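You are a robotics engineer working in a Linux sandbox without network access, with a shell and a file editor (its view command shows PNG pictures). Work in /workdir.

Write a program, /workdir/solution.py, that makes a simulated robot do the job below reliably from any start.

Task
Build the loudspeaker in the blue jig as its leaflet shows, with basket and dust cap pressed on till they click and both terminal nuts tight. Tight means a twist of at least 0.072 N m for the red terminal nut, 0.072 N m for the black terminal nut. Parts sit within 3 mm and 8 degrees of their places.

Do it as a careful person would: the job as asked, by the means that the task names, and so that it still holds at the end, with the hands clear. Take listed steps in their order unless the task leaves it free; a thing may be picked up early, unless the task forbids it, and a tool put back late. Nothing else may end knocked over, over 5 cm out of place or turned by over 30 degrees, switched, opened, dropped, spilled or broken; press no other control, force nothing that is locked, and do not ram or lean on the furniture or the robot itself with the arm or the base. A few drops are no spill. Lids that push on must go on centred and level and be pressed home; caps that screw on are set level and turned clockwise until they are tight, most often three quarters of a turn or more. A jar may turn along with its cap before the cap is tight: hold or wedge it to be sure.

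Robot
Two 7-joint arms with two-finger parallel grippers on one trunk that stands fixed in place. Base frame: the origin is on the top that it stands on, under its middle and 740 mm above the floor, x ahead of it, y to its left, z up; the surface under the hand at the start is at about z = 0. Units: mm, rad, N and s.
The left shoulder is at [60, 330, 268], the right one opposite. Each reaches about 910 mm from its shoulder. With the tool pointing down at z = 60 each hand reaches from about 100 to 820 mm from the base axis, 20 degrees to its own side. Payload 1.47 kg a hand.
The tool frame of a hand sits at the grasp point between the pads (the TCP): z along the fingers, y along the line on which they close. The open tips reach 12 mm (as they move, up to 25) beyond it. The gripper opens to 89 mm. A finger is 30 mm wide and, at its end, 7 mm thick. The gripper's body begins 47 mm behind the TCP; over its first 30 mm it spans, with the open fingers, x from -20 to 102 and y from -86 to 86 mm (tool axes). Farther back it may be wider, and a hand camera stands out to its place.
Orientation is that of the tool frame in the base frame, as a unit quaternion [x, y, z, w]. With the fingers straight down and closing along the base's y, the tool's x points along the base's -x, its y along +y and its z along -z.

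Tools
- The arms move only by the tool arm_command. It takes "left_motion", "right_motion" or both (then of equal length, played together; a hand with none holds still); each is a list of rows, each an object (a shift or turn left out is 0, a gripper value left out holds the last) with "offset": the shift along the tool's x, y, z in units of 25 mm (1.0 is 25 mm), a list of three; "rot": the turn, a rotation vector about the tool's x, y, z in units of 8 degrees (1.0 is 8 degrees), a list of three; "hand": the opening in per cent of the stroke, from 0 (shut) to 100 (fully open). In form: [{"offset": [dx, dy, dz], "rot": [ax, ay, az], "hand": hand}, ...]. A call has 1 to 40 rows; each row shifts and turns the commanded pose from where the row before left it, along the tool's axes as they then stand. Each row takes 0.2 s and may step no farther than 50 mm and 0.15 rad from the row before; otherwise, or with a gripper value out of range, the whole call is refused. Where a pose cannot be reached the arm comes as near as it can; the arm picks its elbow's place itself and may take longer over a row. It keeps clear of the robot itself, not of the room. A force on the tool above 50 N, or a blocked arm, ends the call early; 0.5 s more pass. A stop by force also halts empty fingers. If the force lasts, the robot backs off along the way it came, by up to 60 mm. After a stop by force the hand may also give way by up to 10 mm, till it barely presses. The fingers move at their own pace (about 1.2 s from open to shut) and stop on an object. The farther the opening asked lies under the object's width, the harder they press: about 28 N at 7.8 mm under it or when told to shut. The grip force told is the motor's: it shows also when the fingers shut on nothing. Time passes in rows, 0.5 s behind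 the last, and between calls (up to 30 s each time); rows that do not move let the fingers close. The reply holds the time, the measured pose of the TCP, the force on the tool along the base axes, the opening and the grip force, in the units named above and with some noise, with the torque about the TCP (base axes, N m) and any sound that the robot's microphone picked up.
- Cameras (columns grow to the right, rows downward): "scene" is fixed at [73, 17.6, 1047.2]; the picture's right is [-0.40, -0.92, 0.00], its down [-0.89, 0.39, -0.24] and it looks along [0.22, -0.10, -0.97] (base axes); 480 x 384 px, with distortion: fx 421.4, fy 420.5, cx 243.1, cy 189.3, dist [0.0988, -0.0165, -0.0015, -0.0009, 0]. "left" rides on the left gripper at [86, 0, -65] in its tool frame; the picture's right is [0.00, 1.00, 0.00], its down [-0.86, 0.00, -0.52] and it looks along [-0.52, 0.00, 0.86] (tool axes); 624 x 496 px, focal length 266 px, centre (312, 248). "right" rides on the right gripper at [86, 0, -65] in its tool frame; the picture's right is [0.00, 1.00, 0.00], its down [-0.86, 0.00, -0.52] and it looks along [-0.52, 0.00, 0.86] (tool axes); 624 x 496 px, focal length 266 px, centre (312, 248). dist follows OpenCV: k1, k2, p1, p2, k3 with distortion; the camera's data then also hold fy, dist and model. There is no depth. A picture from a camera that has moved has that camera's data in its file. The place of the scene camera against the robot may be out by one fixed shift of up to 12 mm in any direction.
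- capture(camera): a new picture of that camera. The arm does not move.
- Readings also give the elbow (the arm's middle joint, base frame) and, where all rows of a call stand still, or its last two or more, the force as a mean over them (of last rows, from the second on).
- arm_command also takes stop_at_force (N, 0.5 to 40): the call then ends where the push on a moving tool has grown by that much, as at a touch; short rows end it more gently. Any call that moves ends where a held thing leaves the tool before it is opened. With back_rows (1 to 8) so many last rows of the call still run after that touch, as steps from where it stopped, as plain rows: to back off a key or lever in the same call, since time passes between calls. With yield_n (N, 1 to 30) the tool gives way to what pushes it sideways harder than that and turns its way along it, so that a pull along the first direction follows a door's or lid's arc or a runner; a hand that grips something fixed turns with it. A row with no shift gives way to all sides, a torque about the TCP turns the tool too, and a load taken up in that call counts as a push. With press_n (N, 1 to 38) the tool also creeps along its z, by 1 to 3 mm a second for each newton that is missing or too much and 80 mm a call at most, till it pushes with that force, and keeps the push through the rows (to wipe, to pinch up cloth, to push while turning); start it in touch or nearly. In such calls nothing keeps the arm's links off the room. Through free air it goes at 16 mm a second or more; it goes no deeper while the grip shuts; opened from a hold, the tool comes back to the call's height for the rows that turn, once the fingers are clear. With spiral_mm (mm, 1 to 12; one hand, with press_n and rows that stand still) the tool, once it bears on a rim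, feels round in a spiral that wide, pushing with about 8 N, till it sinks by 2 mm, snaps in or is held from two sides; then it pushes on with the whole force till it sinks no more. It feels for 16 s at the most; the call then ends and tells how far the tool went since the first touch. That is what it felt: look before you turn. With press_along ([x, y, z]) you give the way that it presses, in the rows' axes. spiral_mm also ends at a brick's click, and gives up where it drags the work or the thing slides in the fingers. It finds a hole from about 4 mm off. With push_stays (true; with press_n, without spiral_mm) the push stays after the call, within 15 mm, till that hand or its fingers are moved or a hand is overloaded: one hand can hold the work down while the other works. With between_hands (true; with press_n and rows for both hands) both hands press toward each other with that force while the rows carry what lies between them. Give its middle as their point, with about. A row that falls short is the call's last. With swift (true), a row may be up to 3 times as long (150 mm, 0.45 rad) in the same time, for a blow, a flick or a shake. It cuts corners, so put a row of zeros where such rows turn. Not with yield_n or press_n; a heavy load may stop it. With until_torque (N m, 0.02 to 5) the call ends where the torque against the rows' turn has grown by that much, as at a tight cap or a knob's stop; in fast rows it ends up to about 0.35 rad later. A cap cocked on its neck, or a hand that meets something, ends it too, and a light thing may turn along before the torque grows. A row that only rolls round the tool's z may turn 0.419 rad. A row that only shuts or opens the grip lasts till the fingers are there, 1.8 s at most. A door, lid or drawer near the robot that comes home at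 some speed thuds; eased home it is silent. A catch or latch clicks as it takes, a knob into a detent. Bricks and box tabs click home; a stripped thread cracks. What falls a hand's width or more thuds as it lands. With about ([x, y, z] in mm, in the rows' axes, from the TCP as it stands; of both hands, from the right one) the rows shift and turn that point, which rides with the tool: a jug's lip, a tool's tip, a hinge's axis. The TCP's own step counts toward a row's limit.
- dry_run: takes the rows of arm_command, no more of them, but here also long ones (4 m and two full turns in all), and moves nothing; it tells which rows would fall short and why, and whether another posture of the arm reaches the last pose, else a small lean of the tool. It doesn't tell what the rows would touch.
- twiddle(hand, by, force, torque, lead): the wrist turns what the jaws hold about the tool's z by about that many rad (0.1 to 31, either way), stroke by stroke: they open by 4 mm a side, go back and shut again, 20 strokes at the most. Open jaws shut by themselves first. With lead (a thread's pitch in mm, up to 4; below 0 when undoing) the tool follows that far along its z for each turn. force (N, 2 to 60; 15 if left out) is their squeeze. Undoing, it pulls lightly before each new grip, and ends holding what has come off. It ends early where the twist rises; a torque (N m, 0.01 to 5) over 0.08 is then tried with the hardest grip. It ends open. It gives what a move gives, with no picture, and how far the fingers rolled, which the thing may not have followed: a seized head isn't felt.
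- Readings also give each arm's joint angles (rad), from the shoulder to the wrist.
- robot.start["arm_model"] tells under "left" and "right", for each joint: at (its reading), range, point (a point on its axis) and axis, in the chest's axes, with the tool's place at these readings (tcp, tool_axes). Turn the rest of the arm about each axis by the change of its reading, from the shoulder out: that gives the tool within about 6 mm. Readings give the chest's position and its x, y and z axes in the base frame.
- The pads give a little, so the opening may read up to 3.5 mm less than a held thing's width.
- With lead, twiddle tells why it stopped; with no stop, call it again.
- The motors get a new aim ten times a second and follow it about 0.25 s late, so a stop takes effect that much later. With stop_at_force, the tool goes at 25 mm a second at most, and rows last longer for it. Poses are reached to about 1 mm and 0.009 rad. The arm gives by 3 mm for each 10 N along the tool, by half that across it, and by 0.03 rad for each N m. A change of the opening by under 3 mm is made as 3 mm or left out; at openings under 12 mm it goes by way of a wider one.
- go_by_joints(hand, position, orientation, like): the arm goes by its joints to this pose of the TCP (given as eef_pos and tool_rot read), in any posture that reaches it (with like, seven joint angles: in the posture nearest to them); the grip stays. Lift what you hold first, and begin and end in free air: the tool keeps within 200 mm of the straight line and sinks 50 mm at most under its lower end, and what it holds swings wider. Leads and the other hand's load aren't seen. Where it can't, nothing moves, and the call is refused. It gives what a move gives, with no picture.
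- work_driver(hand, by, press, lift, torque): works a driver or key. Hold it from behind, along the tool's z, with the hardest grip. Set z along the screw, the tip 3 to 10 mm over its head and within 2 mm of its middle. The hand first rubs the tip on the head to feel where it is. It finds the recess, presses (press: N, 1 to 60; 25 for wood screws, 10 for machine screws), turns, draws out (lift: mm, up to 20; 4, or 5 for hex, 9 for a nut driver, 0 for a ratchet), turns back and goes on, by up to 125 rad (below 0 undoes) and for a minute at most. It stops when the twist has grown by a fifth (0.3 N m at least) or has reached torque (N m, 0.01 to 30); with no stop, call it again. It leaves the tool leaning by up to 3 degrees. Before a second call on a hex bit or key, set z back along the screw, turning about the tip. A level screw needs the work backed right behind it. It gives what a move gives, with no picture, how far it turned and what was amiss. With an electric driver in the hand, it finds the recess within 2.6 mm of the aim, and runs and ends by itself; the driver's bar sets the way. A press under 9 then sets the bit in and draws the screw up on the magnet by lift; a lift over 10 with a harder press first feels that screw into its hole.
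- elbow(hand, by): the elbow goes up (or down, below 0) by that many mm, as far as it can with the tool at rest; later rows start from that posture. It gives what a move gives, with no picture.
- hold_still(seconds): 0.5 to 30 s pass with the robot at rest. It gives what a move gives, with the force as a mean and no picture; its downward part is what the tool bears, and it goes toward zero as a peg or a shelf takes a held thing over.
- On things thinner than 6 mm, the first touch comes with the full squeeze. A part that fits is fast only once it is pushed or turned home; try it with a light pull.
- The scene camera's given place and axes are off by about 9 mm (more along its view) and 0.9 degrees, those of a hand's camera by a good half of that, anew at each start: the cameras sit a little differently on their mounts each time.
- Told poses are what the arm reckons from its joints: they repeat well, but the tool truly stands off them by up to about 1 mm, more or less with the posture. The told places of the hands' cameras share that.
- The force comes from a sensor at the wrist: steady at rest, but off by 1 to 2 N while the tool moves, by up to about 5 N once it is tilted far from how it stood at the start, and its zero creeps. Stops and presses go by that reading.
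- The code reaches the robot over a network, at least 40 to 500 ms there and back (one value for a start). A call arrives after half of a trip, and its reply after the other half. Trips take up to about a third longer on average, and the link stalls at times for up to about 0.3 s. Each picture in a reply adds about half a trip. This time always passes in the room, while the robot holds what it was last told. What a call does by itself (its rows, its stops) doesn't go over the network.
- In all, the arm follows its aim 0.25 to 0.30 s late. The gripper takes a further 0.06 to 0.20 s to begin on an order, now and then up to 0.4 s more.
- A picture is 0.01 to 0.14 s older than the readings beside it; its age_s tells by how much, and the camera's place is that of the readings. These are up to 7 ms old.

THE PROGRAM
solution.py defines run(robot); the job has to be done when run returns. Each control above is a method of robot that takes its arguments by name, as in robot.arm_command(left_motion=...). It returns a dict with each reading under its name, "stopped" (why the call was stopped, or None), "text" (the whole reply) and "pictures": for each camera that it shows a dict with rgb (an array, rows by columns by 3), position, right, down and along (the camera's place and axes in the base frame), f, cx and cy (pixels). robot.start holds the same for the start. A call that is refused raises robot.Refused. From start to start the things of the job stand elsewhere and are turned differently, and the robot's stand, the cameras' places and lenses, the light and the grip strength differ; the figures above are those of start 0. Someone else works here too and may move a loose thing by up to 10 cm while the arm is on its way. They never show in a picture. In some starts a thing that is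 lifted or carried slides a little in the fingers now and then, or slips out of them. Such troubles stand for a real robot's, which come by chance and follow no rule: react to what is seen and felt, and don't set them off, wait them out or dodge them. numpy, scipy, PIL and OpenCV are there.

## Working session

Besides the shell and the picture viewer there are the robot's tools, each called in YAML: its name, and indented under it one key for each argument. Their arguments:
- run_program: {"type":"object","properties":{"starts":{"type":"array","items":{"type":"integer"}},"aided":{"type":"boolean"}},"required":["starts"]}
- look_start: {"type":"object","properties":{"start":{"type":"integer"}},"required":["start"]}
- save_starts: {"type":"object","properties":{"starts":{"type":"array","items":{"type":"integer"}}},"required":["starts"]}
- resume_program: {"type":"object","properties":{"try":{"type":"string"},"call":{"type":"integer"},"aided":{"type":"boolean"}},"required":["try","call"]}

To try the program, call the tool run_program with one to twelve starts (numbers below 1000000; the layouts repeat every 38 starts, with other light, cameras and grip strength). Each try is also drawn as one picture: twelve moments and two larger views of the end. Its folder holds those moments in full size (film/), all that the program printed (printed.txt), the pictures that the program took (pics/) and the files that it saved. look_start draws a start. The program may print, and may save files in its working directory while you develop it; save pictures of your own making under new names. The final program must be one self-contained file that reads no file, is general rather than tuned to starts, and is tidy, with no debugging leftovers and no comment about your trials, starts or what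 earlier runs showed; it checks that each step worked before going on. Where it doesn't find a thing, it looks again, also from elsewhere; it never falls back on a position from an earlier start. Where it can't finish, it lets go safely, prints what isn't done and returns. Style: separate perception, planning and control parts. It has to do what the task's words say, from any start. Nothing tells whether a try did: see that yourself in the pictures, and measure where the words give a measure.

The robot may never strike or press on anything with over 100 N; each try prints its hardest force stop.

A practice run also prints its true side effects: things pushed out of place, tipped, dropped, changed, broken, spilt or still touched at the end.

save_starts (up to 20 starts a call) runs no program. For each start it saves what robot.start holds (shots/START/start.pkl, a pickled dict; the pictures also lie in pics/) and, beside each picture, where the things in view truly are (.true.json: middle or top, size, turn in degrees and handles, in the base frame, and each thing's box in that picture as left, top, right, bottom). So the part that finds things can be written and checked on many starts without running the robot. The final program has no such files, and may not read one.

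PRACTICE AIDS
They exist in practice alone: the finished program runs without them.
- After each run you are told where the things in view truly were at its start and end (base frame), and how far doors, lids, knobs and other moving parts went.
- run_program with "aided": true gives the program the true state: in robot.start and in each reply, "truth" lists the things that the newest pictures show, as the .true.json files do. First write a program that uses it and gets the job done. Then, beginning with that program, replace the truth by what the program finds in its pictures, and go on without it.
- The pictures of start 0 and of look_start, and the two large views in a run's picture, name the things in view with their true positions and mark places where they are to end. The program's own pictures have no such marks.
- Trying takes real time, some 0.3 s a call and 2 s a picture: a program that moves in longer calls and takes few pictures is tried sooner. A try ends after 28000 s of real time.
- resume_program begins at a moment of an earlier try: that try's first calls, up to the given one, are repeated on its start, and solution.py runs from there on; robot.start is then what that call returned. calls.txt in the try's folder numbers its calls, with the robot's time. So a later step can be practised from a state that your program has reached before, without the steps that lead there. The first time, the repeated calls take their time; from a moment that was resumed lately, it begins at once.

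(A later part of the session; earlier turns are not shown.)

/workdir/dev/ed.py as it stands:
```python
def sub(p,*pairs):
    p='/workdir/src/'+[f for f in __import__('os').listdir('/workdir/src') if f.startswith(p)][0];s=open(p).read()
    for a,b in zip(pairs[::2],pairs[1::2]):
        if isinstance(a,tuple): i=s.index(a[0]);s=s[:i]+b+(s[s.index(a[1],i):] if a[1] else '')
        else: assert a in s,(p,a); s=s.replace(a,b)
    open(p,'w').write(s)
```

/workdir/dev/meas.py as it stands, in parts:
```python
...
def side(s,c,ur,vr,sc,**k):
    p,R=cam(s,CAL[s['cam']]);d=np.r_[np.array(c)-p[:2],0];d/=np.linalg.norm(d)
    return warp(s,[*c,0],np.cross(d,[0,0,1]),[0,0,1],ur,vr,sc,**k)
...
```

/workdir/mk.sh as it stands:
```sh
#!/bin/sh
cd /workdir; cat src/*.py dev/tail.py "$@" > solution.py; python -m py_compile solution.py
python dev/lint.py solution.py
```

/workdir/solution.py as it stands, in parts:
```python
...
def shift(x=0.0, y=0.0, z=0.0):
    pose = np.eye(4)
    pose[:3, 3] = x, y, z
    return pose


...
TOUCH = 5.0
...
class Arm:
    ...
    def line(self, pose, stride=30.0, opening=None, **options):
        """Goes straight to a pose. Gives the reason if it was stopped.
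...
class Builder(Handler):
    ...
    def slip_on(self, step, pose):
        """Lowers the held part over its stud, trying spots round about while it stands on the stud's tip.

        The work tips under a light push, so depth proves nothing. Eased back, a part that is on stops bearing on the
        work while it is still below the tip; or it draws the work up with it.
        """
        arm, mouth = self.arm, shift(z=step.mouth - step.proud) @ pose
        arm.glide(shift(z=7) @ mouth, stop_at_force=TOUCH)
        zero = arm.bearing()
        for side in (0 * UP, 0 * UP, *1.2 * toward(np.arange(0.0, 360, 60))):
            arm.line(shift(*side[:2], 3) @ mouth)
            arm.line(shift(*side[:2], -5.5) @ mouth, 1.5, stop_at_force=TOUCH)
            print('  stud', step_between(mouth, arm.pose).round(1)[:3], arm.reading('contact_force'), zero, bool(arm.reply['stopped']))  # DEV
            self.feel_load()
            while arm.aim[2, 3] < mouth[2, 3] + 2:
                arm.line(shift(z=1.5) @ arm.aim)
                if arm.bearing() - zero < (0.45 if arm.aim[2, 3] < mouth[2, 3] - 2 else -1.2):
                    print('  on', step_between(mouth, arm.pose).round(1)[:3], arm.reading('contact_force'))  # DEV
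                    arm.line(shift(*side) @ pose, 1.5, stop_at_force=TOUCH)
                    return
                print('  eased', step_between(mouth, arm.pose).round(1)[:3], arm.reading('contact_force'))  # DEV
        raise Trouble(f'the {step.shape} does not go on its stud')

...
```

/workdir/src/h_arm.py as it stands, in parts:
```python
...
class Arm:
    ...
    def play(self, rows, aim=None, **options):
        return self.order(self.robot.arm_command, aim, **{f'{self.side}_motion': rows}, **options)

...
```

```bash
cd /workdir && for r in 066_start273 066_start275; do ./pr $r 150 | sed -n '/--- black nut/,/--- spider/p' | grep -v -e '^stroke' -e '^eased' | head -24; echo; done
```

```text
--- black nut 996.1 599
locate black nut [0.2 -0.3 0.3] [410.5 -226.7 0.5] 0.97
down black nut lean 8 20.5 20.8 False [-0.5 -0.6 -0.3 -0.1 0.1 0.2]
grip [0.4 0.1 0.1] 0.81
load 20.8 [0.5 0.1 0.1] 0.4
aside [430 -98 28.] 0 [0 -0.2 0.3 0 0 0.1]
either way [0 0.16 0.96] [180 1.44 0.94]
locate black nut [-0.6 -0.2 0.2] [425.4 -105.2 0.2] 0.96
down black nut lean 0 20.5 20.8 True [0 0.1 -0.3 0.1 0 0.1]
grip [0.2 0.1 0] 0.81
load 20.8 [0.2 0.2 0] 0.2
stud [-0.2 -0.2 -2.8] [-0.6 -0.5 -0.3] -0.1 True
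stud [-0.3 -0.1 -2.7] [-0.7 -0.2 0] -0.1 True
stud [0.4 -0.2 -2.2] [-0.7 -0.5 0.7] -0.1 True
stud [0.1 0.6 -1.9] [-0.9 -0.7 0.5] -0.1 True
stud [-0.9 0.8 -2.2] [-0.5 -0.5 0.2] -0.1 True
stud [-1.5 -0.1 -5.6] [-1.1 -0.9 0.1] -0.1 False
on [-1.5 -0.3 -5.1] [-0.1 -0.2 -2.1]
basket [0 -0.7 28 0.1 0.1 -1.3] 0.84 [0.1 -0.1]
built black nut [0 -0.1 0.7 0 -0.1 0] 0.89 True
twists [0 0.09 0.1 0.15 0.12]
basket [0.2 -0.6 28.5 -0.5 -0.5 -0.3] 0.74 [-0.7 0.6]
built black nut [-0.7 1 -1.3 -0.4 -0.4 0] 0.89 True
--- spider 1303.8 762

--- black nut 654.7 400
locate black nut [0 0.2 0.1] [407.3 -360.6 0.3] 0.97
down black nut lean 0 20.5 20.8 True [-0.5 0.3 0.1 -0.1 0.1 -0.2]
grip [0.2 0.2 0] 0.76
load 20.8 [0.2 0 0] 0.2
stud [-0.7 0.2 -3] [0.1 -0.2 0.1] 0.2 True
stud [-0.1 0.4 -4.9] [0 0 -0.9] 0.2 False
on [-0.3 0.1 -4.3] [0.2 0.1 -1.7]
basket [0.4 -0.8 27.9 0.1 0.2 -0.9] 0.79 [0.2 -0.1]
built black nut [0.1 -0.2 0.5 -0.3 0 0] 0.9 True
twists [0 0.08 0.1 0.12 0.11 0.15 0.18]
basket [0.8 -0.3 28.1 0 0.3 -0.3] 0.79 [0.3 -0.1]
built black nut [0 0.1 0.3 -0.3 0.2 0] 0.93 True
--- spider 860.6 519
```

```bash
cd /workdir && n=$(grep -n 'twists' runs/066_start272/log.txt | head -3); echo "$n" | cut -c1-250; L=$(grep -n 'twists' runs/066_start272/log.txt | tail -1 | cut -d: -f1); sed -n "$((L-40)),$((L+2))p" runs/066_start272/log.txt | sed -E "s/\"right joints allow[^\"]*\",? ?//; s/'right_motion': //; s/'hand': 'right', //; s/'like': \[[^]]*\]//; s/arm_command/ac/; s/, /,/g; s/'offset': \[[^]]*\],//" | sed -E 's/\[([-0-9.]+,){6}[-0-9.]+\]//' | cut -c1-200
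```

```text
540:#   twists [0.   0.1  0.13 0.12]
640:#   twists [ 0.    0.01  0.01  0.    0.    0.01  0.01  0.01  0.01  0.01  0.01  0.    0.01  0.01  0.01  0.    0.    0.    0.    0.01 -0.01  0.    0.    0.02]
469 ac {(1,{'hand': 0.0})} -> 758.9 [257.5,-403.6,108.7] [0.2,-1.0,0.6] [0.16,-0.03,0.0] 20.8 27.9  []
470 ac {(12,{'rot': [0.0,0.0,2.812]}),'until_torque': 0.06,'press_n': 3} -> 763.1 [257.7,-403.2,108.1] [-0.2,-0.8,0.8] [0.13,0.0,-0.01] 20.8 28.3  []
#   stroke 270 [-0.2  0.3  1.9 -0.  -0.1 89.8] [-0.2 -0.8  0.8] -0.01 False 
471 ac {(1,{'hand': 28.121})} -> 764.1 [257.7,-403.3,108.0] [-0.1,-0.8,0.2] [0.12,-0.01,0.0] 24.8 0.0  []
472 ac {(1,{'rot': [0.0,0.0,0.0]})} -> 765.1 [257.4,-403.4,122.5] [0.0,-0.8,0.4] [0.12,-0.01,0.0] 24.8 0.1  []
473 ac {(1,{'hand': 30.934})} -> 766.4 [257.4,-403.5,122.3] [-0.2,-0.8,0.3] [0.13,-0.03,-0.01] 28.0 0.1  []
474 go_by_joints {,'position': [257.87,-403.54,126.2]} -> 771.7 [257.5,-404.0,126.2] [-0.2,-0.8,0.6] [0.12,-0.03,-0.01] 28.0 0.2  []
475 ac {(1,{'rot': [0.0,0.0,0.0]}),'stop_at_force': 5.0} -> 773.0 [257.6,-403.3,107.8] [0.2,-0.9,0.5] [0.14,0.02,0.0] 28.0 0.0  []
476 ac {(1,{'hand': 0.0})} -> 774.2 [257.8,-403.3,108.0] [0.6,-1.0,1.0] [0.13,0.05,-0.01] 20.8 27.5  []
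477 ac {(12,{'rot': [0.0,0.0,2.812]}),'until_torque': 0.06,'press_n': 3} -> 775.7 [258.0,-403.5,107.8] [-0.9,-1.1,1.5] [0.12,-0.05,-0.01] 20.8 28.1  ['stopped in row 4 (right hand): the torque grew by
#   stroke 270 [  0.1   0.    1.6   0.1  -0.2 -61.3] [-0.9 -1.1  1.5] -0.01 True 
478 ac {(1,{'hand': 28.121})} -> 777.0 [258.1,-403.6,107.8] [0.0,-0.9,0.4] [0.14,0.01,0.0] 24.8 0.0  []
479 ac {(1,{'rot': [0.0,0.0,0.0]})} -> 777.8 [258.4,-403.5,122.1] [-0.2,-0.9,0.4] [0.13,-0.04,0.0] 24.8 0.1  []
480 ac {(1,{'hand': 30.934})} -> 779.1 [258.5,-403.5,122.0] [-0.1,-0.9,0.4] [0.14,-0.02,0.0] 28.0 0.1  []
481 go_by_joints {,'position': [257.87,-403.54,126.2]} -> 780.9 [257.6,-403.0,126.0] [0.2,-0.7,0.7] [0.11,0.03,-0.01] 28.0 0.1  []
482 ac {(1,{'rot': [0.0,0.0,0.0]}),'stop_at_force': 5.0} -> 782.2 [257.3,-403.4,107.8] [0.1,-0.7,0.5] [0.11,0.02,0.0] 28.0 0.1  []
483 ac {(1,{'hand': 0.0})} -> 783.4 [258.2,-403.6,107.9] [-0.1,-0.9,0.7] [0.13,-0.01,-0.01] 20.8 28.0  []
484 ac {(1,{'rot': [-0.0,0.0,0.375]})} -> 784.2 [258.2,-403.6,107.9] [-0.1,-0.7,0.9] [0.16,-0.03,0.01] 20.8 28.1  []
485 ac {(1,{'rot': [0.0,0.0,0.375]})} -> 785.0 [258.2,-403.5,107.9] [-0.1,-0.8,0.5] [0.14,-0.03,0.01] 20.8 28.3  []
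486 ac {(1,{'rot': [0.0,-0.0,0.375]})} -> 785.7 [258.2,-403.4,107.9] [0.1,-0.7,1.0] [0.13,0.01,0.0] 20.8 28.3  []
487 ac {(1,{'rot': [0.0,-0.0,0.375]})} -> 786.5 [258.2,-403.4,107.9] [-0.1,-0.4,0.7] [0.1,-0.06,0.0] 20.8 27.6  []
488 ac {(1,{'rot': [0.0,0.0,0.375]})} -> 787.3 [258.3,-403.4,107.9] [-0.1,-0.5,0.3] [0.13,-0.05,0.01] 20.8 27.7  []
489 ac {(1,{'rot': [0.0,-0.0,0.375]})} -> 788.1 [258.3,-403.3,107.9] [-0.1,-0.7,0.6] [0.13,-0.01,0.01] 20.8 27.9  []
490 ac {(1,{'rot': [0.0,0.0,0.375]})} -> 788.8 [258.3,-403.7,107.9] [0.3,-0.3,0.7] [0.11,0.02,0.01] 20.8 28.0  []
491 ac {(1,{'rot': [-0.0,0.0,0.375]})} -> 789.6 [258.3,-403.7,107.8] [0.2,-0.5,0.4] [0.13,0.0,0.01] 20.8 27.8  []
492 ac {(1,{'rot': [0.0,-0.0,0.375]})} -> 790.4 [258.3,-403.6,107.8] [0.0,-0.8,0.7] [0.16,-0.02,0.01] 20.8 28.2  []
493 ac {(1,{'rot': [0.0,-0.0,0.375]})} -> 791.2 [258.2,-403.4,107.8] [0.3,-0.8,0.3] [0.16,-0.01,0.01] 20.8 27.7  []
494 ac {(1,{'rot': [0.0,0.0,0.375]})} -> 791.9 [258.2,-403.4,107.8] [0.2,-0.8,0.7] [0.15,0.0,0.0] 20.8 27.6  []
495 ac {(1,{'rot': [0.0,0.0,0.375]})} -> 792.7 [258.2,-403.3,107.8] [0.1,-0.7,0.5] [0.15,-0.02,0.01] 20.8 28.1  []
496 ac {(1,{'rot': [0.0,-0.0,0.375]})} -> 793.5 [258.2,-403.8,107.8] [0.0,1.5,1.0] [0.21,-0.02,0.01] 20.8 28.1  []
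497 ac {(1,{'rot': [-0.0,-0.0,0.375]})} -> 794.4 [258.2,-403.6,107.8] [-0.3,-0.7,0.5] [0.13,-0.05,0.01] 20.8 28.0  []
498 ac {(1,{'rot': [-0.0,-0.0,0.375]})} -> 795.2 [258.2,-403.6,107.8] [0.0,-0.9,0.6] [0.17,-0.04,0.0] 20.8 27.6  []
499 ac {(1,{'rot': [-0.0,-0.0,0.375]})} -> 795.9 [258.2,-403.6,107.8] [0.0,-0.5,0.5] [0.11,-0.02,0.0] 20.8 27.9  []
500 ac {(1,{'rot': [-0.0,0.0,0.375]})} -> 796.7 [258.2,-403.5,107.8] [0.0,-1.0,0.4] [0.17,-0.03,0.0] 20.8 27.3  []
501 ac {(1,{'rot': [0.0,-0.0,0.375]})} -> 797.5 [258.2,-403.5,107.8] [0.2,-0.7,0.7] [0.14,-0.02,0.0] 20.8 27.7  []
502 ac {(1,{'rot': [0.0,-0.0,0.375]})} -> 798.3 [258.2,-403.5,107.8] [0.3,-0.6,0.3] [0.11,-0.01,0.01] 20.8 27.2  []
503 ac {(1,{'rot': [0.0,-0.0,0.375]})} -> 799.0 [258.3,-403.4,107.8] [-0.4,-0.6,0.7] [0.12,-0.07,-0.01] 20.8 28.1  []
504 ac {(1,{'rot': [-0.0,-0.0,0.375]})} -> 799.8 [258.3,-403.7,107.7] [0.2,1.5,0.4] [0.23,-0.05,0.0] 20.8 28.3  []
505 ac {(1,{'rot': [0.0,-0.0,0.375]})} -> 800.6 [258.0,-403.7,107.8] [-0.7,-0.3,0.5] [0.12,-0.01,0.0] 20.8 28.0  []
506 ac {(1,{'rot': [0.0,-0.0,0.375]})} -> 801.4 [257.8,-404.1,107.7] [0.4,-0.6,0.5] [0.05,0.03,0.02] 20.8 27.8  []
#   twists [ 0.    0.01  0.01  0.    0.    0.01  0.01  0.01  0.01  0.01  0.01  0.    0.01  0.01  0.01  0.    0.    0.    0.    0.01 -0.01  0.    0.    0.02]
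#   stroke 270 [ -0.1  -0.6   1.5  -0.3  -0.  -69. ] [ 0.4 -0.6  0.5] 0.02 False 
507 ac {(1,{'hand': 28.121})} -> 802.5 [257.7,-403.9,108.0] [-0.1,-0.8,0.4] [0.12,-0.01,0.0] 24.8 0.0  []
```

```bash
cd /workdir && cat > /tmp/ed5.py <<'EOF'
exec(open('/workdir/dev/ed.py').read())
sub('k_', """            arm.line(shift(*side[:2], -5.5) @ mouth, 1.5, stop_at_force=TOUCH)
""", """            stopped = arm.line(shift(*side[:2], -5.5) @ mouth, 1.5, stop_at_force=TOUCH)
""")
sub('k_', """(0.45 if arm.aim[2, 3] < mouth[2, 3] - 2 else -1.2)""", """(-1.2 if stopped or arm.aim[2, 3] > mouth[2, 3] - 2 else 0.45)""")
EOF
python /tmp/ed5.py && ./mk.sh && grep -n "stopped or arm.aim" solution.py && cp -r src /tmp/src_067
```

```text
2501:                if arm.bearing() - zero < (-1.2 if stopped or arm.aim[2, 3] > mouth[2, 3] - 2 else 0.45):
```

run_program:
  starts: [277,278,279,280,281,282,283,284,285,286,287,288]

```text
start 277: the program ran to its end; ended at 1011 s after 567 calls; force stops 0; side effects: none; picture: runs/067_start277/film.png
truly, at the start (base frame, mm): pole plate middle [482.0, -100.0, 11.0], turned 8.0 degrees; copper ring middle [302.0, 251.0, 3.0], turned -106.0 degrees; ring magnet middle [289.0, -31.0, 6.0], turned -90.0 degrees; top plate middle [435.0, -7.0, 6.0], turned -72.0 degrees; red terminal collar middle [343.0, 68.0, 4.0], turned -132.0 degrees; black terminal collar middle [450.0, -200.0, 4.0], turned -70.0 degrees; speaker cone middle [281.0, -238.0, 24.0], turned 76.0 degrees; gasket segment middle [187.0, -366.0, 5.0], turned -20.0 degrees; gasket segment middle [298.0, -367.0, 5.0], turned -85.0 degrees; gasket segment middle [128.0, -156.0, 5.0], turned -175.0 degrees; gasket segment middle [407.0, -431.0, 5.0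], turned -124.0 degrees; speaker basket middle [500.0, 189.0, 29.0], turned 92.0 degrees; red terminal nut middle [208.0, 91.0, 6.0], turned 145.0 degrees; black terminal nut middle [196.0, -52.0, 6.0], turned 139.0 degrees; dust cap middle [599.0, -372.0, 7.0], turned -26.0 degrees; loudspeaker leaflet middle [639.0, -111.0, 133.0], turned -92.0 degrees
truly, at the end (base frame, mm): pole plate middle [386.0, -135.0, 17.0], turned -58.0 degrees; copper ring middle [386.0, -134.0, 17.0], turned -170.0 degrees; ring magnet middle [442.0, -162.0, 11.0], turned -4.0 degrees; top plate middle [383.0, -139.0, 26.0], turned -80.0 degrees; red terminal collar middle [299.0, -121.0, 60.0], turned 154.0 degrees; black terminal collar middle [298.0, -488.0, 8.0], turned -155.0 degrees; yellow spider middle [171.0, -454.0, 4.0], turned -24.0 degrees; speaker cone middle [197.0, -56.0, 24.0], turned 118.0 degrees; gasket segment middle [187.0, -366.0, 5.0], turned -20.0 degrees; gasket segment middle [298.0, -367.0, 5.0], turned -85.0 degrees; gasket segment middle [128.0, -156.0, 5.0], turned -175.0 degrees; gasket segment middle [407.0, -431.0, 5.0], turned -124.0 degrees; speaker basket middle [362.0, -148.0, 51.0], turned -100.0 degrees; red terminal nut middle [296.0, -125.0, 68.0], turned 162.0 degrees; black terminal nut middle [304.0, -150.0, 54.0], turned 125.0 degrees; dust cap middle [599.0, -372.0, 7.0], turned -26.0 degrees
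Trouble: the black nut does not sit right.
Moving the cone out of the way.
Trouble: there is no way to take the black nut.
Giving up: the work no longer sits in the jig.
Not done: basket, red nut, black nut, spider, cone, dust cap, gasket segment, gasket segment, gasket segment, gasket segment
cpu 469

start 278: the program ran to its end; ended at 1531 s after 923 calls; force stops 0; side effects: none; picture: runs/067_start278/film.png
truly, at the start (base frame, mm): pole plate middle [125.0, -151.0, 11.0], turned 152.0 degrees; copper ring middle [474.0, -129.0, 3.0], turned 54.0 degrees; ring magnet middle [250.0, 117.0, 6.0], turned -113.0 degrees; top plate middle [374.0, -34.0, 6.0], turned -82.0 degrees; red terminal collar middle [486.0, -186.0, 4.0], turned -50.0 degrees; black terminal collar middle [240.0, -26.0, 4.0], turned 143.0 degrees; yellow spider middle [261.0, -247.0, 4.0], turned -170.0 degrees; speaker cone middle [360.0, -408.0, 24.0], turned 86.0 degrees; gasket segment middle [218.0, -469.0, 5.0], turned 67.0 degrees; gasket segment middle [312.0, -525.0, 5.0], turned -152.0 degrees; gasket segment middle [192.0, -343.0, 5.0], turned 23.0 degrees; speaker basket middle [449.0, 110.0, 29.0], turned 163.0 degrees; red terminal nut middle [322.0, -314.0, 6.0], turned -68.0 degrees; black terminal nut middle [436.0, -307.0, 6.0], turned -151.0 degrees; dust cap middle [454.0, -247.0, 7.0], turned -126.0 degrees; loudspeaker leaflet middle [649.0, -143.0, 133.0], turned -90.0 degrees
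truly, at the end (base frame, mm): copper ring middle [385.0, -184.0, 17.0], turned 57.0 degrees; top plate middle [385.0, -184.0, 26.0], turned -96.0 degrees; red terminal collar middle [308.0, -168.0, 71.0], turned -135.0 degrees; speaker cone middle [385.0, -184.0, 47.0], turned 131.0 degrees; gasket segment middle [385.0, -134.0, 73.0], turned 1.0 degrees; gasket segment middle [336.0, -184.0, 73.0], turned 90.0 degrees; gasket segment middle [386.0, -234.0, 73.0], turned -180.0 degrees; gasket segment middle [436.0, -183.0, 73.0], turned -89.0 degrees; speaker basket middle [372.0, -184.0, 57.0], turned -89.0 degrees; red terminal nut middle [307.0, -167.0, 81.0], turned -59.0 degrees; black terminal nut middle [308.0, -203.0, 81.0], turned -176.0 degrees; dust cap middle [385.0, -184.0, 66.0], turned -158.0 degrees; loudspeaker leaflet middle [649.0, -143.0, 133.0], turned -90.0 degrees; two-way speaker leaflet middle [638.0, 540.0, 133.0], turned -90.0 degrees; cone stand middle [490.0, -430.0, 12.0], turned -90.0 degrees; damping block middle [490.0, 420.0, 15.0], turned -90.0 degrees
Trouble: the fingers do not hold the black collar.
The gasket segment has slid in the fingers.
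Drawing the gasket segment into the open.
Not done: dust cap
cpu 153

start 279: the program ran to its end; ended at 1622 s after 957 calls; force stops 0; side effects: none; picture: runs/067_start279/film.png
truly, at the start (base frame, mm): pole plate middle [135.0, -163.0, 11.0], turned 159.0 degrees; copper ring middle [512.0, -13.0, 3.0], turned 87.0 degrees; ring magnet middle [339.0, 206.0, 6.0], turned -79.0 degrees; top plate middle [201.0, 145.0, 6.0], turned -164.0 degrees; red terminal collar middle [315.0, -30.0, 4.0], turned 23.0 degrees; black terminal collar middle [243.0, -81.0, 4.0], turned -92.0 degrees; yellow spider middle [452.0, -36.0, 4.0], turned -87.0 degrees; speaker cone middle [230.0, -378.0, 24.0], turned 85.0 degrees; gasket segment middle [492.0, -245.0, 5.0], turned 106.0 degrees; gasket segment middle [208.0, -277.0, 5.0], turned -33.0 degrees; gasket segment middle [375.0, -361.0, 5.0], turned -77.0 degrees; gasket segment middle [493.0, -151.0, 5.0], turned 39.0 degrees; speaker basket middle [434.0, 87.0, 29.0], turned -85.0 degrees; red terminal nut middle [269.0, 75.0, 6.0], turned 61.0 degrees; black terminal nut middle [283.0, -232.0, 6.0], turned 38.0 degrees; dust cap middle [435.0, -277.0, 7.0], turned -23.0 degrees
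truly, at the end (base frame, mm): copper ring middle [385.0, -135.0, 17.0], turned 80.0 degrees; ring magnet middle [386.0, -135.0, 17.0], turned -128.0 degrees; top plate middle [386.0, -135.0, 26.0], turned 133.0 degrees; red terminal collar middle [309.0, -116.0, 71.0], turned -12.0 degrees; black terminal collar middle [308.0, -152.0, 71.0], turned -153.0 degrees; yellow spider middle [386.0, -135.0, 44.0], turned -58.0 degrees; speaker cone middle [386.0, -135.0, 47.0], turned -57.0 degrees; gasket segment middle [386.0, -185.0, 73.0], turned 179.0 degrees; gasket segment middle [337.0, -134.0, 73.0], turned 89.0 degrees; gasket segment middle [436.0, -136.0, 73.0], turned -90.0 degrees; gasket segment middle [386.0, -86.0, 73.0], turned 0.0 degrees; speaker basket middle [373.0, -135.0, 57.0], turned -91.0 degrees; red terminal nut middle [308.0, -116.0, 81.0], turned 55.0 degrees; black terminal nut middle [308.0, -152.0, 81.0], turned 78.0 degrees; dust cap middle [386.0, -135.0, 68.0], turned -38.0 degrees; loudspeaker leaflet middle [639.0, -135.0, 133.0], turned -90.0 degrees
Trouble: the fingers do not hold the pole plate.
Trouble: stopped in row 7 (right hand): the held thing left the tool.
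Trouble: stopped (right hand): the held thing left the tool.
Trouble: stopped in row 5 (right hand): the held thing left the tool.
The gasket segment has slid in the fingers.
The loudspeaker is built.
cpu 130

start 280: the program ran to its end; ended at 1440 s after 871 calls; force stops 0; side effects: none; picture: runs/067_start280/film.png
truly, at the start (base frame, mm): pole plate middle [191.0, -289.0, 11.0], turned 21.0 degrees; copper ring middle [404.0, -20.0, 3.0], turned -27.0 degrees; ring magnet middle [254.0, -187.0, 6.0], turned -145.0 degrees; top plate middle [206.0, -543.0, 6.0], turned -12.0 degrees; red terminal collar middle [306.0, -577.0, 4.0], turned -126.0 degrees; black terminal collar middle [369.0, -284.0, 4.0], turned -121.0 degrees; yellow spider middle [70.0, -532.0, 4.0], turned 25.0 degrees; speaker cone middle [365.0, -342.0, 30.0], turned 111.0 degrees; gasket segment middle [2.0, -450.0, 5.0], turned 155.0 degrees; gasket segment middle [352.0, -644.0, 5.0], turned -77.0 degrees; gasket segment middle [363.0, -502.0, 5.0], turned -2.0 degrees; gasket segment middle [441.0, -371.0, 5.0], turned -62.0 degrees; speaker basket middle [400.0, -188.0, 29.0], turned -92.0 degrees; red terminal nut middle [109.0, -448.0, 6.0], turned 146.0 degrees; black terminal nut middle [275.0, -504.0, 6.0], turned -154.0 degrees; dust cap middle [215.0, -609.0, 7.0], turned -17.0 degrees
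truly, at the end (base frame, mm): pole plate middle [336.0, -385.0, 17.0], turned -123.0 degrees; copper ring middle [336.0, -384.0, 17.0], turned -81.0 degrees; ring magnet middle [336.0, -385.0, 17.0], turned 174.0 degrees; black terminal collar middle [258.0, -404.0, 71.0], turned -120.0 degrees; speaker cone middle [335.0, -384.0, 47.0], turned 101.0 degrees; gasket segment middle [385.0, -384.0, 73.0], turned -89.0 degrees; gasket segment middle [335.0, -334.0, 73.0], turned 0.0 degrees; gasket segment middle [336.0, -434.0, 73.0], turned -180.0 degrees; gasket segment middle [286.0, -385.0, 73.0], turned 91.0 degrees; speaker basket middle [323.0, -385.0, 57.0], turned -89.0 degrees; red terminal nut middle [257.0, -368.0, 81.0], turned -110.0 degrees; black terminal nut middle [258.0, -404.0, 81.0], turned -144.0 degrees; dust cap middle [335.0, -385.0, 68.0], turned -1.0 degrees; loudspeaker leaflet middle [589.0, -384.0, 133.0], turned -90.0 degrees; two-way speaker leaflet middle [589.0, 340.0, 133.0], turned -90.0 degrees; cone stand middle [440.0, -630.0, 12.0], turned -90.0 degrees
Moving the cone out of the way.
Drawing the gasket segment into the open.
Drawing the gasket segment into the open.
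Drawing the gasket segment into the open.
The loudspeaker is built.
cpu 162

start 281: the program ran to its end; ended at 1652 s after 980 calls; force stops 1, the hardest at 50 N; side effects: none; picture: runs/067_start281/film.png
truly, at the start (base frame, mm): pole plate middle [365.0, -309.0, 11.0], turned 97.0 degrees; copper ring middle [144.0, -458.0, 3.0], turned 156.0 degrees; ring magnet middle [196.0, -319.0, 6.0], turned 139.0 degrees; top plate middle [218.0, -181.0, 6.0], turned 134.0 degrees; red terminal collar middle [459.0, -345.0, 4.0], turned 133.0 degrees; black terminal collar middle [364.0, -752.0, 4.0], turned 1.0 degrees; yellow spider middle [226.0, -501.0, 4.0], turned -90.0 degrees; speaker cone middle [308.0, -670.0, 25.0], turned -149.0 degrees; gasket segment middle [178.0, -604.0, 5.0], turned -109.0 degrees; gasket segment middle [58.0, -576.0, 5.0], turned -169.0 degrees; gasket segment middle [462.0, -435.0, 5.0], turned -95.0 degrees; gasket segment middle [422.0, -689.0, 5.0], turned 85.0 degrees; speaker basket middle [394.0, -129.0, 29.0], turned -125.0 degrees; red terminal nut middle [322.0, -553.0, 6.0], turned 64.0 degrees; black terminal nut middle [292.0, -635.0, 6.0], turned 67.0 degrees; dust cap middle [418.0, -542.0, 7.0], turned 121.0 degrees
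truly, at the end (base frame, mm): pole plate middle [386.0, -435.0, 17.0], turned 36.0 degrees; ring magnet middle [386.0, -435.0, 17.0], turned -162.0 degrees; top plate middle [386.0, -435.0, 26.0], turned 30.0 degrees; red terminal collar middle [308.0, -418.0, 71.0], turned 177.0 degrees; yellow spider middle [386.0, -435.0, 44.0], turned -58.0 degrees; speaker cone middle [386.0, -435.0, 47.0], turned 44.0 degrees; gasket segment middle [385.0, -385.0, 73.0], turned 0.0 degrees; gasket segment middle [435.0, -435.0, 73.0], turned -90.0 degrees; gasket segment middle [336.0, -435.0, 73.0], turned 90.0 degrees; gasket segment middle [386.0, -484.0, 73.0], turned -179.0 degrees; speaker basket middle [373.0, -435.0, 57.0], turned -90.0 degrees; red terminal nut middle [308.0, -417.0, 81.0], turned 62.0 degrees; black terminal nut middle [308.0, -453.0, 81.0], turned 44.0 degrees; dust cap middle [386.0, -435.0, 66.0], turned 75.0 degrees; loudspeaker leaflet middle [615.0, -300.0, 133.0], turned -91.0 degrees; cone stand middle [490.0, -680.0, 12.0], turned -90.0 degrees
Moving the cone out of the way.
The spider has slid in the fingers.
Drawing the gasket segment into the open.
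Drawing the gasket segment into the open.
Drawing the gasket segment into the open.
The gasket segment has slid in the fingers.
The loudspeaker is built.
cpu 303

start 282: the program ran to its end; ended at 1986 s after 1030 calls; force stops 0; side effects: none; picture: runs/067_start282/film.png
truly, at the start (base frame, mm): pole plate middle [485.0, -144.0, 11.0], turned -102.0 degrees; copper ring middle [174.0, -259.0, 3.0], turned 103.0 degrees; ring magnet middle [212.0, -53.0, 6.0], turned 124.0 degrees; top plate middle [304.0, -103.0, 6.0], turned 102.0 degrees; red terminal collar middle [318.0, -571.0, 4.0], turned 1.0 degrees; black terminal collar middle [507.0, -334.0, 4.0], turned -103.0 degrees; yellow spider middle [171.0, -166.0, 4.0], turned -2.0 degrees; speaker cone middle [197.0, -473.0, 24.0], turned -142.0 degrees; gasket segment middle [319.0, -505.0, 5.0], turned 61.0 degrees; gasket segment middle [447.0, -377.0, 5.0], turned 81.0 degrees; gasket segment middle [333.0, -376.0, 5.0], turned 64.0 degrees; gasket segment middle [42.0, -413.0, 5.0], turned -174.0 degrees; speaker basket middle [443.0, 8.0, 29.0], turned 162.0 degrees; red terminal nut middle [470.0, -220.0, 6.0], turned 26.0 degrees; black terminal nut middle [179.0, -333.0, 6.0], turned 52.0 degrees; dust cap middle [384.0, -142.0, 7.0], turned -63.0 degrees
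truly, at the end (base frame, mm): pole plate middle [386.0, -235.0, 17.0], turned -129.0 degrees; ring magnet middle [386.0, -236.0, 17.0], turned 93.0 degrees; top plate middle [386.0, -236.0, 26.0], turned 71.0 degrees; black terminal collar middle [308.0, -253.0, 71.0], turned -62.0 degrees; speaker cone middle [385.0, -236.0, 47.0], turned -153.0 degrees; gasket segment middle [386.0, -186.0, 73.0], turned 0.0 degrees; gasket segment middle [336.0, -236.0, 73.0], turned 90.0 degrees; gasket segment middle [436.0, -237.0, 73.0], turned -91.0 degrees; gasket segment middle [385.0, -286.0, 73.0], turned 180.0 degrees; speaker basket middle [373.0, -236.0, 57.0], turned -91.0 degrees; red terminal nut middle [308.0, -217.0, 81.0], turned 79.0 degrees; black terminal nut middle [308.0, -253.0, 81.0], turned 31.0 degrees; dust cap middle [385.0, -236.0, 66.0], turned -93.0 degrees; two-way speaker leaflet middle [639.0, 490.0, 133.0], turned -90.0 degrees; loudspeaker leaflet middle [649.0, -308.0, 133.0], turned -90.0 degrees; cone stand middle [490.0, -480.0, 12.0], turned -90.0 degrees
Trouble: stopped (right hand): the held thing left the tool.
Drawing the red collar into the open.
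Drawing the gasket segment into the open.
Trouble: there is no clear way for the arm.
The loudspeaker is built.
cpu 215

start 283: the program ran to its end; ended at 1421 s after 847 calls; force stops 0; side effects: none; picture: runs/067_start283/film.png
truly, at the start (base frame, mm): pole plate middle [146.0, -30.0, 11.0], turned 148.0 degrees; copper ring middle [270.0, 68.0, 3.0], turned -55.0 degrees; ring magnet middle [264.0, 231.0, 6.0], turned 74.0 degrees; top plate middle [226.0, -155.0, 6.0], turned 45.0 degrees; red terminal collar middle [234.0, -269.0, 4.0], turned -67.0 degrees; black terminal collar middle [428.0, -444.0, 4.0], turned 148.0 degrees; yellow spider middle [451.0, -44.0, 4.0], turned -126.0 degrees; speaker cone middle [278.0, -434.0, 24.0], turned -105.0 degrees; gasket segment middle [148.0, -243.0, 5.0], turned -137.0 degrees; gasket segment middle [373.0, -258.0, 5.0], turned -51.0 degrees; speaker basket middle [388.0, 91.0, 29.0], turned 95.0 degrees; red terminal nut middle [312.0, -327.0, 6.0], turned 16.0 degrees; black terminal nut middle [283.0, -259.0, 6.0], turned -35.0 degrees; dust cap middle [452.0, -235.0, 7.0], turned 67.0 degrees; loudspeaker leaflet middle [634.0, -116.0, 133.0], turned -92.0 degrees; cone stand middle [490.0, -380.0, 12.0], turned -90.0 degrees
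truly, at the end (base frame, mm): copper ring middle [385.0, -136.0, 17.0], turned -75.0 degrees; ring magnet middle [385.0, -135.0, 17.0], turned 36.0 degrees; top plate middle [385.0, -135.0, 26.0], turned -29.0 degrees; red terminal collar middle [307.0, -117.0, 71.0], turned -123.0 degrees; yellow spider middle [385.0, -136.0, 44.0], turned -126.0 degrees; speaker cone middle [385.0, -136.0, 47.0], turned -39.0 degrees; gasket segment middle [335.0, -135.0, 73.0], turned 90.0 degrees; gasket segment middle [385.0, -85.0, 73.0], turned 0.0 degrees; gasket segment middle [435.0, -136.0, 73.0], turned -90.0 degrees; gasket segment middle [385.0, -185.0, 73.0], turned -179.0 degrees; speaker basket middle [372.0, -135.0, 57.0], turned -90.0 degrees; red terminal nut middle [307.0, -118.0, 81.0], turned 22.0 degrees; black terminal nut middle [307.0, -154.0, 81.0], turned -13.0 degrees; dust cap middle [385.0, -136.0, 66.0], turned 80.0 degrees; loudspeaker leaflet middle [634.0, -116.0, 133.0], turned -92.0 degrees; two-way speaker leaflet middle [639.0, 590.0, 133.0], turned -90.0 degrees
Trouble: the black nut is not where it was.
Drawing the gasket segment into the open.
The loudspeaker is built.
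cpu 116

start 284: the program ran to its end; ended at 1519 s after 794 calls; force stops 0; side effects: none; picture: runs/067_start284/film.png
truly, at the start (base frame, mm): pole plate middle [167.0, 25.0, 11.0], turned -144.0 degrees; copper ring middle [100.0, -170.0, 3.0], turned 75.0 degrees; ring magnet middle [301.0, 82.0, 6.0], turned 123.0 degrees; top plate middle [392.0, -56.0, 6.0], turned 114.0 degrees; red terminal collar middle [460.0, -349.0, 4.0], turned 14.0 degrees; black terminal collar middle [557.0, -487.0, 4.0], turned -44.0 degrees; yellow spider middle [417.0, -152.0, 4.0], turned 83.0 degrees; speaker cone middle [324.0, -391.0, 24.0], turned 167.0 degrees; gasket segment middle [270.0, -540.0, 5.0], turned -37.0 degrees; gasket segment middle [181.0, -207.0, 5.0], turned 62.0 degrees; gasket segment middle [212.0, -361.0, 5.0], turned -119.0 degrees; gasket segment middle [412.0, -525.0, 5.0], turned 92.0 degrees; speaker basket middle [500.0, 92.0, 29.0], turned 103.0 degrees; red terminal nut middle [319.0, -143.0, 6.0], turned 153.0 degrees; black terminal nut middle [208.0, -87.0, 6.0], turned -21.0 degrees; dust cap middle [506.0, -206.0, 7.0], turned 108.0 degrees
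truly, at the end (base frame, mm): ring magnet middle [385.0, -235.0, 17.0], turned 81.0 degrees; top plate middle [385.0, -234.0, 26.0], turned 86.0 degrees; red terminal collar middle [307.0, -218.0, 71.0], turned -41.0 degrees; yellow spider middle [385.0, -234.0, 44.0], turned 114.0 degrees; speaker cone middle [385.0, -234.0, 47.0], turned -168.0 degrees; gasket segment middle [385.0, -184.0, 73.0], turned 1.0 degrees; gasket segment middle [335.0, -235.0, 73.0], turned 91.0 degrees; gasket segment middle [386.0, -284.0, 73.0], turned -179.0 degrees; gasket segment middle [435.0, -234.0, 73.0], turned -89.0 degrees; speaker basket middle [372.0, -235.0, 57.0], turned -89.0 degrees; red terminal nut middle [307.0, -218.0, 81.0], turned 101.0 degrees; black terminal nut middle [308.0, -254.0, 81.0], turned -57.0 degrees; dust cap middle [385.0, -234.0, 66.0], turned 139.0 degrees; loudspeaker leaflet middle [639.0, -235.0, 133.0], turned -90.0 degrees; two-way speaker leaflet middle [639.0, 490.0, 133.0], turned -90.0 degrees; cone stand middle [490.0, -480.0, 12.0], turned -90.0 degrees
Drawing the gasket segment into the open.
The loudspeaker is built.
cpu 130

start 285: the program ran to its end; ended at 1337 s after 787 calls; force stops 0; side effects: none; picture: runs/067_start285/film.png
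truly, at the start (base frame, mm): pole plate middle [476.0, -373.0, 11.0], turned 129.0 degrees; copper ring middle [242.0, -185.0, 3.0], turned -52.0 degrees; ring magnet middle [200.0, -287.0, 6.0], turned -158.0 degrees; top plate middle [121.0, -150.0, 6.0], turned -24.0 degrees; red terminal collar middle [479.0, -541.0, 4.0], turned -93.0 degrees; black terminal collar middle [378.0, -642.0, 4.0], turned -137.0 degrees; yellow spider middle [358.0, -581.0, 4.0], turned 6.0 degrees; speaker cone middle [162.0, -557.0, 24.0], turned -118.0 degrees; gasket segment middle [377.0, -704.0, 5.0], turned -15.0 degrees; gasket segment middle [267.0, -720.0, 5.0], turned 84.0 degrees; gasket segment middle [163.0, -455.0, 5.0], turned 145.0 degrees; gasket segment middle [193.0, -719.0, 5.0], turned 115.0 degrees; speaker basket middle [417.0, -108.0, 29.0], turned 87.0 degrees; red terminal nut middle [361.0, -256.0, 6.0], turned -157.0 degrees; black terminal nut middle [289.0, -274.0, 6.0], turned -113.0 degrees; dust cap middle [379.0, -320.0, 7.0], turned -151.0 degrees
truly, at the end (base frame, mm): pole plate middle [385.0, -435.0, 17.0], turned 69.0 degrees; ring magnet middle [386.0, -436.0, 17.0], turned -84.0 degrees; speaker cone middle [385.0, -436.0, 47.0], turned -57.0 degrees; gasket segment middle [386.0, -386.0, 73.0], turned -1.0 degrees; gasket segment middle [336.0, -436.0, 73.0], turned 90.0 degrees; gasket segment middle [385.0, -486.0, 73.0], turned 179.0 degrees; gasket segment middle [436.0, -436.0, 73.0], turned -90.0 degrees; speaker basket middle [373.0, -436.0, 57.0], turned -91.0 degrees; red terminal nut middle [308.0, -417.0, 81.0], turned -135.0 degrees; black terminal nut middle [307.0, -453.0, 81.0], turned -119.0 degrees; dust cap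 middle [385.0, -436.0, 66.0], turned 164.0 degrees; loudspeaker leaflet middle [645.0, -445.0, 133.0], turned -91.0 degrees; cone stand middle [490.0, -680.0, 12.0], turned -90.0 degrees; two-way speaker leaflet middle [639.0, 290.0, 133.0], turned -90.0 degrees; open speaker cabinet middle [360.0, 290.0, 49.0], turned -90.0 degrees
Trouble: the fingers do not hold the pole plate.
The loudspeaker is built.
cpu 99

start 286: the program ran to its end; ended at 1361 s after 866 calls; force stops 0; side effects: none; picture: runs/067_start286/film.png
truly, at the start (base frame, mm): pole plate middle [427.0, 238.0, 11.0], turned -88.0 degrees; copper ring middle [342.0, -231.0, 3.0], turned 24.0 degrees; ring magnet middle [247.0, 163.0, 6.0], turned 42.0 degrees; top plate middle [247.0, -37.0, 6.0], turned -21.0 degrees; red terminal collar middle [266.0, -105.0, 4.0], turned -25.0 degrees; black terminal collar middle [158.0, -379.0, 4.0], turned 16.0 degrees; yellow spider middle [492.0, -260.0, 4.0], turned -59.0 degrees; speaker cone middle [451.0, -137.0, 24.0], turned 26.0 degrees; gasket segment middle [246.0, -447.0, 5.0], turned 161.0 degrees; gasket segment middle [331.0, -306.0, 5.0], turned -61.0 degrees; gasket segment middle [240.0, -337.0, 5.0], turned 27.0 degrees; gasket segment middle [346.0, -424.0, 5.0], turned -109.0 degrees; speaker basket middle [393.0, 71.0, 29.0], turned -99.0 degrees; black terminal nut middle [510.0, -11.0, 6.0], turned 39.0 degrees; dust cap middle [343.0, -41.0, 7.0], turned -138.0 degrees; cone stand middle [490.0, -380.0, 12.0], turned -90.0 degrees
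truly, at the end (base frame, mm): pole plate middle [386.0, -135.0, 17.0], turned -134.0 degrees; copper ring middle [386.0, -135.0, 17.0], turned -51.0 degrees; ring magnet middle [386.0, -136.0, 17.0], turned 13.0 degrees; top plate middle [385.0, -136.0, 26.0], turned -53.0 degrees; red terminal collar middle [308.0, -117.0, 71.0], turned -118.0 degrees; yellow spider middle [385.0, -136.0, 44.0], turned -34.0 degrees; speaker cone middle [385.0, -136.0, 47.0], turned 47.0 degrees; gasket segment middle [387.0, -87.0, 73.0], turned -2.0 degrees; gasket segment middle [435.0, -137.0, 73.0], turned -91.0 degrees; gasket segment middle [385.0, -186.0, 73.0], turned 178.0 degrees; gasket segment middle [335.0, -136.0, 73.0], turned 89.0 degrees; speaker basket middle [372.0, -136.0, 57.0], turned -91.0 degrees; red terminal nut middle [308.0, -116.0, 81.0], turned 164.0 degrees; black terminal nut middle [307.0, -152.0, 81.0], turned -58.0 degrees; dust cap middle [385.0, -136.0, 66.0], turned -154.0 degrees; loudspeaker leaflet middle [647.0, -68.0, 133.0], turned -90.0 degrees
Moving the cone out of the way.
Trouble: the fingers do not hold the spider.
Drawing the gasket segment into the open.
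The loudspeaker is built.
cpu 124

start 287: the program ran to its end; ended at 1690 s after 910 calls; force stops 1, the hardest at 57 N; side effects: none; picture: runs/067_start287/film.png
truly, at the start (base frame, mm): pole plate middle [179.0, -192.0, 11.0], turned 34.0 degrees; copper ring middle [311.0, -322.0, 3.0], turned 9.0 degrees; ring magnet middle [297.0, -22.0, 6.0], turned -114.0 degrees; top plate middle [373.0, 76.0, 6.0], turned 114.0 degrees; red terminal collar middle [368.0, -328.0, 4.0], turned 5.0 degrees; black terminal collar middle [270.0, -122.0, 4.0], turned -50.0 degrees; yellow spider middle [443.0, -393.0, 4.0], turned 101.0 degrees; speaker cone middle [395.0, -222.0, 30.0], turned -90.0 degrees; gasket segment middle [336.0, -459.0, 5.0], turned -79.0 degrees; gasket segment middle [506.0, -291.0, 5.0], turned 74.0 degrees; gasket segment middle [204.0, -404.0, 5.0], turned -60.0 degrees; speaker basket middle [536.0, 77.0, 29.0], turned -167.0 degrees; red terminal nut middle [255.0, -308.0, 6.0], turned 106.0 degrees; black terminal nut middle [207.0, -312.0, 6.0], turned -84.0 degrees; dust cap middle [191.0, -506.0, 7.0], turned -15.0 degrees; loudspeaker leaflet middle [648.0, -252.0, 133.0], turned -90.0 degrees
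truly, at the end (base frame, mm): copper ring middle [385.0, -235.0, 17.0], turned 24.0 degrees; ring magnet middle [386.0, -236.0, 17.0], turned -145.0 degrees; top plate middle [386.0, -236.0, 26.0], turned 81.0 degrees; red terminal collar middle [308.0, -216.0, 71.0], turned 13.0 degrees; yellow spider middle [386.0, -236.0, 44.0], turned 70.0 degrees; speaker cone middle [386.0, -236.0, 47.0], turned -82.0 degrees; gasket segment middle [385.0, -286.0, 73.0], turned 179.0 degrees; gasket segment middle [336.0, -236.0, 73.0], turned 90.0 degrees; gasket segment middle [436.0, -237.0, 73.0], turned -91.0 degrees; gasket segment middle [386.0, -186.0, 73.0], turned -1.0 degrees; speaker basket middle [373.0, -236.0, 57.0], turned -91.0 degrees; red terminal nut middle [308.0, -216.0, 81.0], turned -8.0 degrees; black terminal nut middle [308.0, -252.0, 81.0], turned -1.0 degrees; dust cap middle [386.0, -235.0, 68.0], turned 74.0 degrees; loudspeaker leaflet middle [648.0, -252.0, 133.0], turned -90.0 degrees; two-way speaker leaflet middle [639.0, 490.0, 133.0], turned -90.0 degrees
Moving the cone out of the way.
Trouble: the fingers do not hold the black nut.
Trouble: stopped in row 6 (right hand): the held thing left the tool.
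The loudspeaker is built.
cpu 165

start 288: the program ran to its end; ended at 2202 s after 1117 calls; force stops 0; side effects: none; picture: runs/067_start288/film.png
truly, at the start (base frame, mm): pole plate middle [78.0, -150.0, 11.0], turned 47.0 degrees; copper ring middle [248.0, -151.0, 3.0], turned -119.0 degrees; ring magnet middle [172.0, -40.0, 6.0], turned -113.0 degrees; top plate middle [334.0, -129.0, 6.0], turned 77.0 degrees; black terminal collar middle [251.0, -551.0, 4.0], turned 43.0 degrees; yellow spider middle [248.0, -289.0, 4.0], turned 93.0 degrees; speaker cone middle [366.0, -426.0, 24.0], turned -160.0 degrees; gasket segment middle [413.0, -310.0, 5.0], turned 7.0 degrees; gasket segment middle [226.0, -381.0, 5.0], turned 83.0 degrees; gasket segment middle [485.0, -237.0, 5.0], turned -39.0 degrees; gasket segment middle [164.0, -317.0, 5.0], turned 77.0 degrees; speaker basket middle [420.0, 23.0, 29.0], turned -28.0 degrees; red terminal nut middle [268.0, -34.0, 6.0], turned 11.0 degrees; dust cap middle [612.0, -524.0, 7.0], turned -172.0 degrees; loudspeaker leaflet middle [639.0, -235.0, 133.0], turned -90.0 degrees; dome tweeter middle [430.0, 215.0, 14.0], turned -90.0 degrees
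truly, at the end (base frame, mm): top plate middle [386.0, -235.0, 26.0], turned 47.0 degrees; speaker cone middle [385.0, -236.0, 47.0], turned -123.0 degrees; gasket segment middle [386.0, -285.0, 73.0], turned 0.0 degrees; gasket segment middle [336.0, -235.0, 73.0], turned 90.0 degrees; gasket segment middle [387.0, -185.0, 73.0], turned 0.0 degrees; gasket segment middle [436.0, -236.0, 73.0], turned -90.0 degrees; speaker basket middle [373.0, -235.0, 57.0], turned -90.0 degrees; red terminal nut middle [308.0, -217.0, 81.0], turned -100.0 degrees; black terminal nut middle [308.0, -253.0, 81.0], turned 140.0 degrees; dust cap middle [385.0, -236.0, 66.0], turned -143.0 degrees; loudspeaker leaflet middle [639.0, -235.0, 133.0], turned -90.0 degrees; two-way speaker leaflet middle [639.0, 490.0, 133.0], turned -90.0 degrees; cone stand middle [490.0, -480.0, 12.0], turned -90.0 degrees; damping block middle [490.0, 370.0, 15.0], turned -90.0 degrees; square woofer middle [375.0, 340.0, 28.0], turned -90.0 degrees; damping block middle [490.0, 300.0, 15.0], turned -90.0 degrees
Trouble: stopped in row 5 (right hand): the held thing left the tool.
Trouble: the ring magnet does not go in.
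Trouble: the fingers do not hold the red collar.
Drawing the black nut into the open.
Drawing the black nut into the open.
Trouble: stopped in row 5 (right hand): the held thing left the tool.
The gasket segment has slid in the fingers.
The loudspeaker is built.
cpu 183
```

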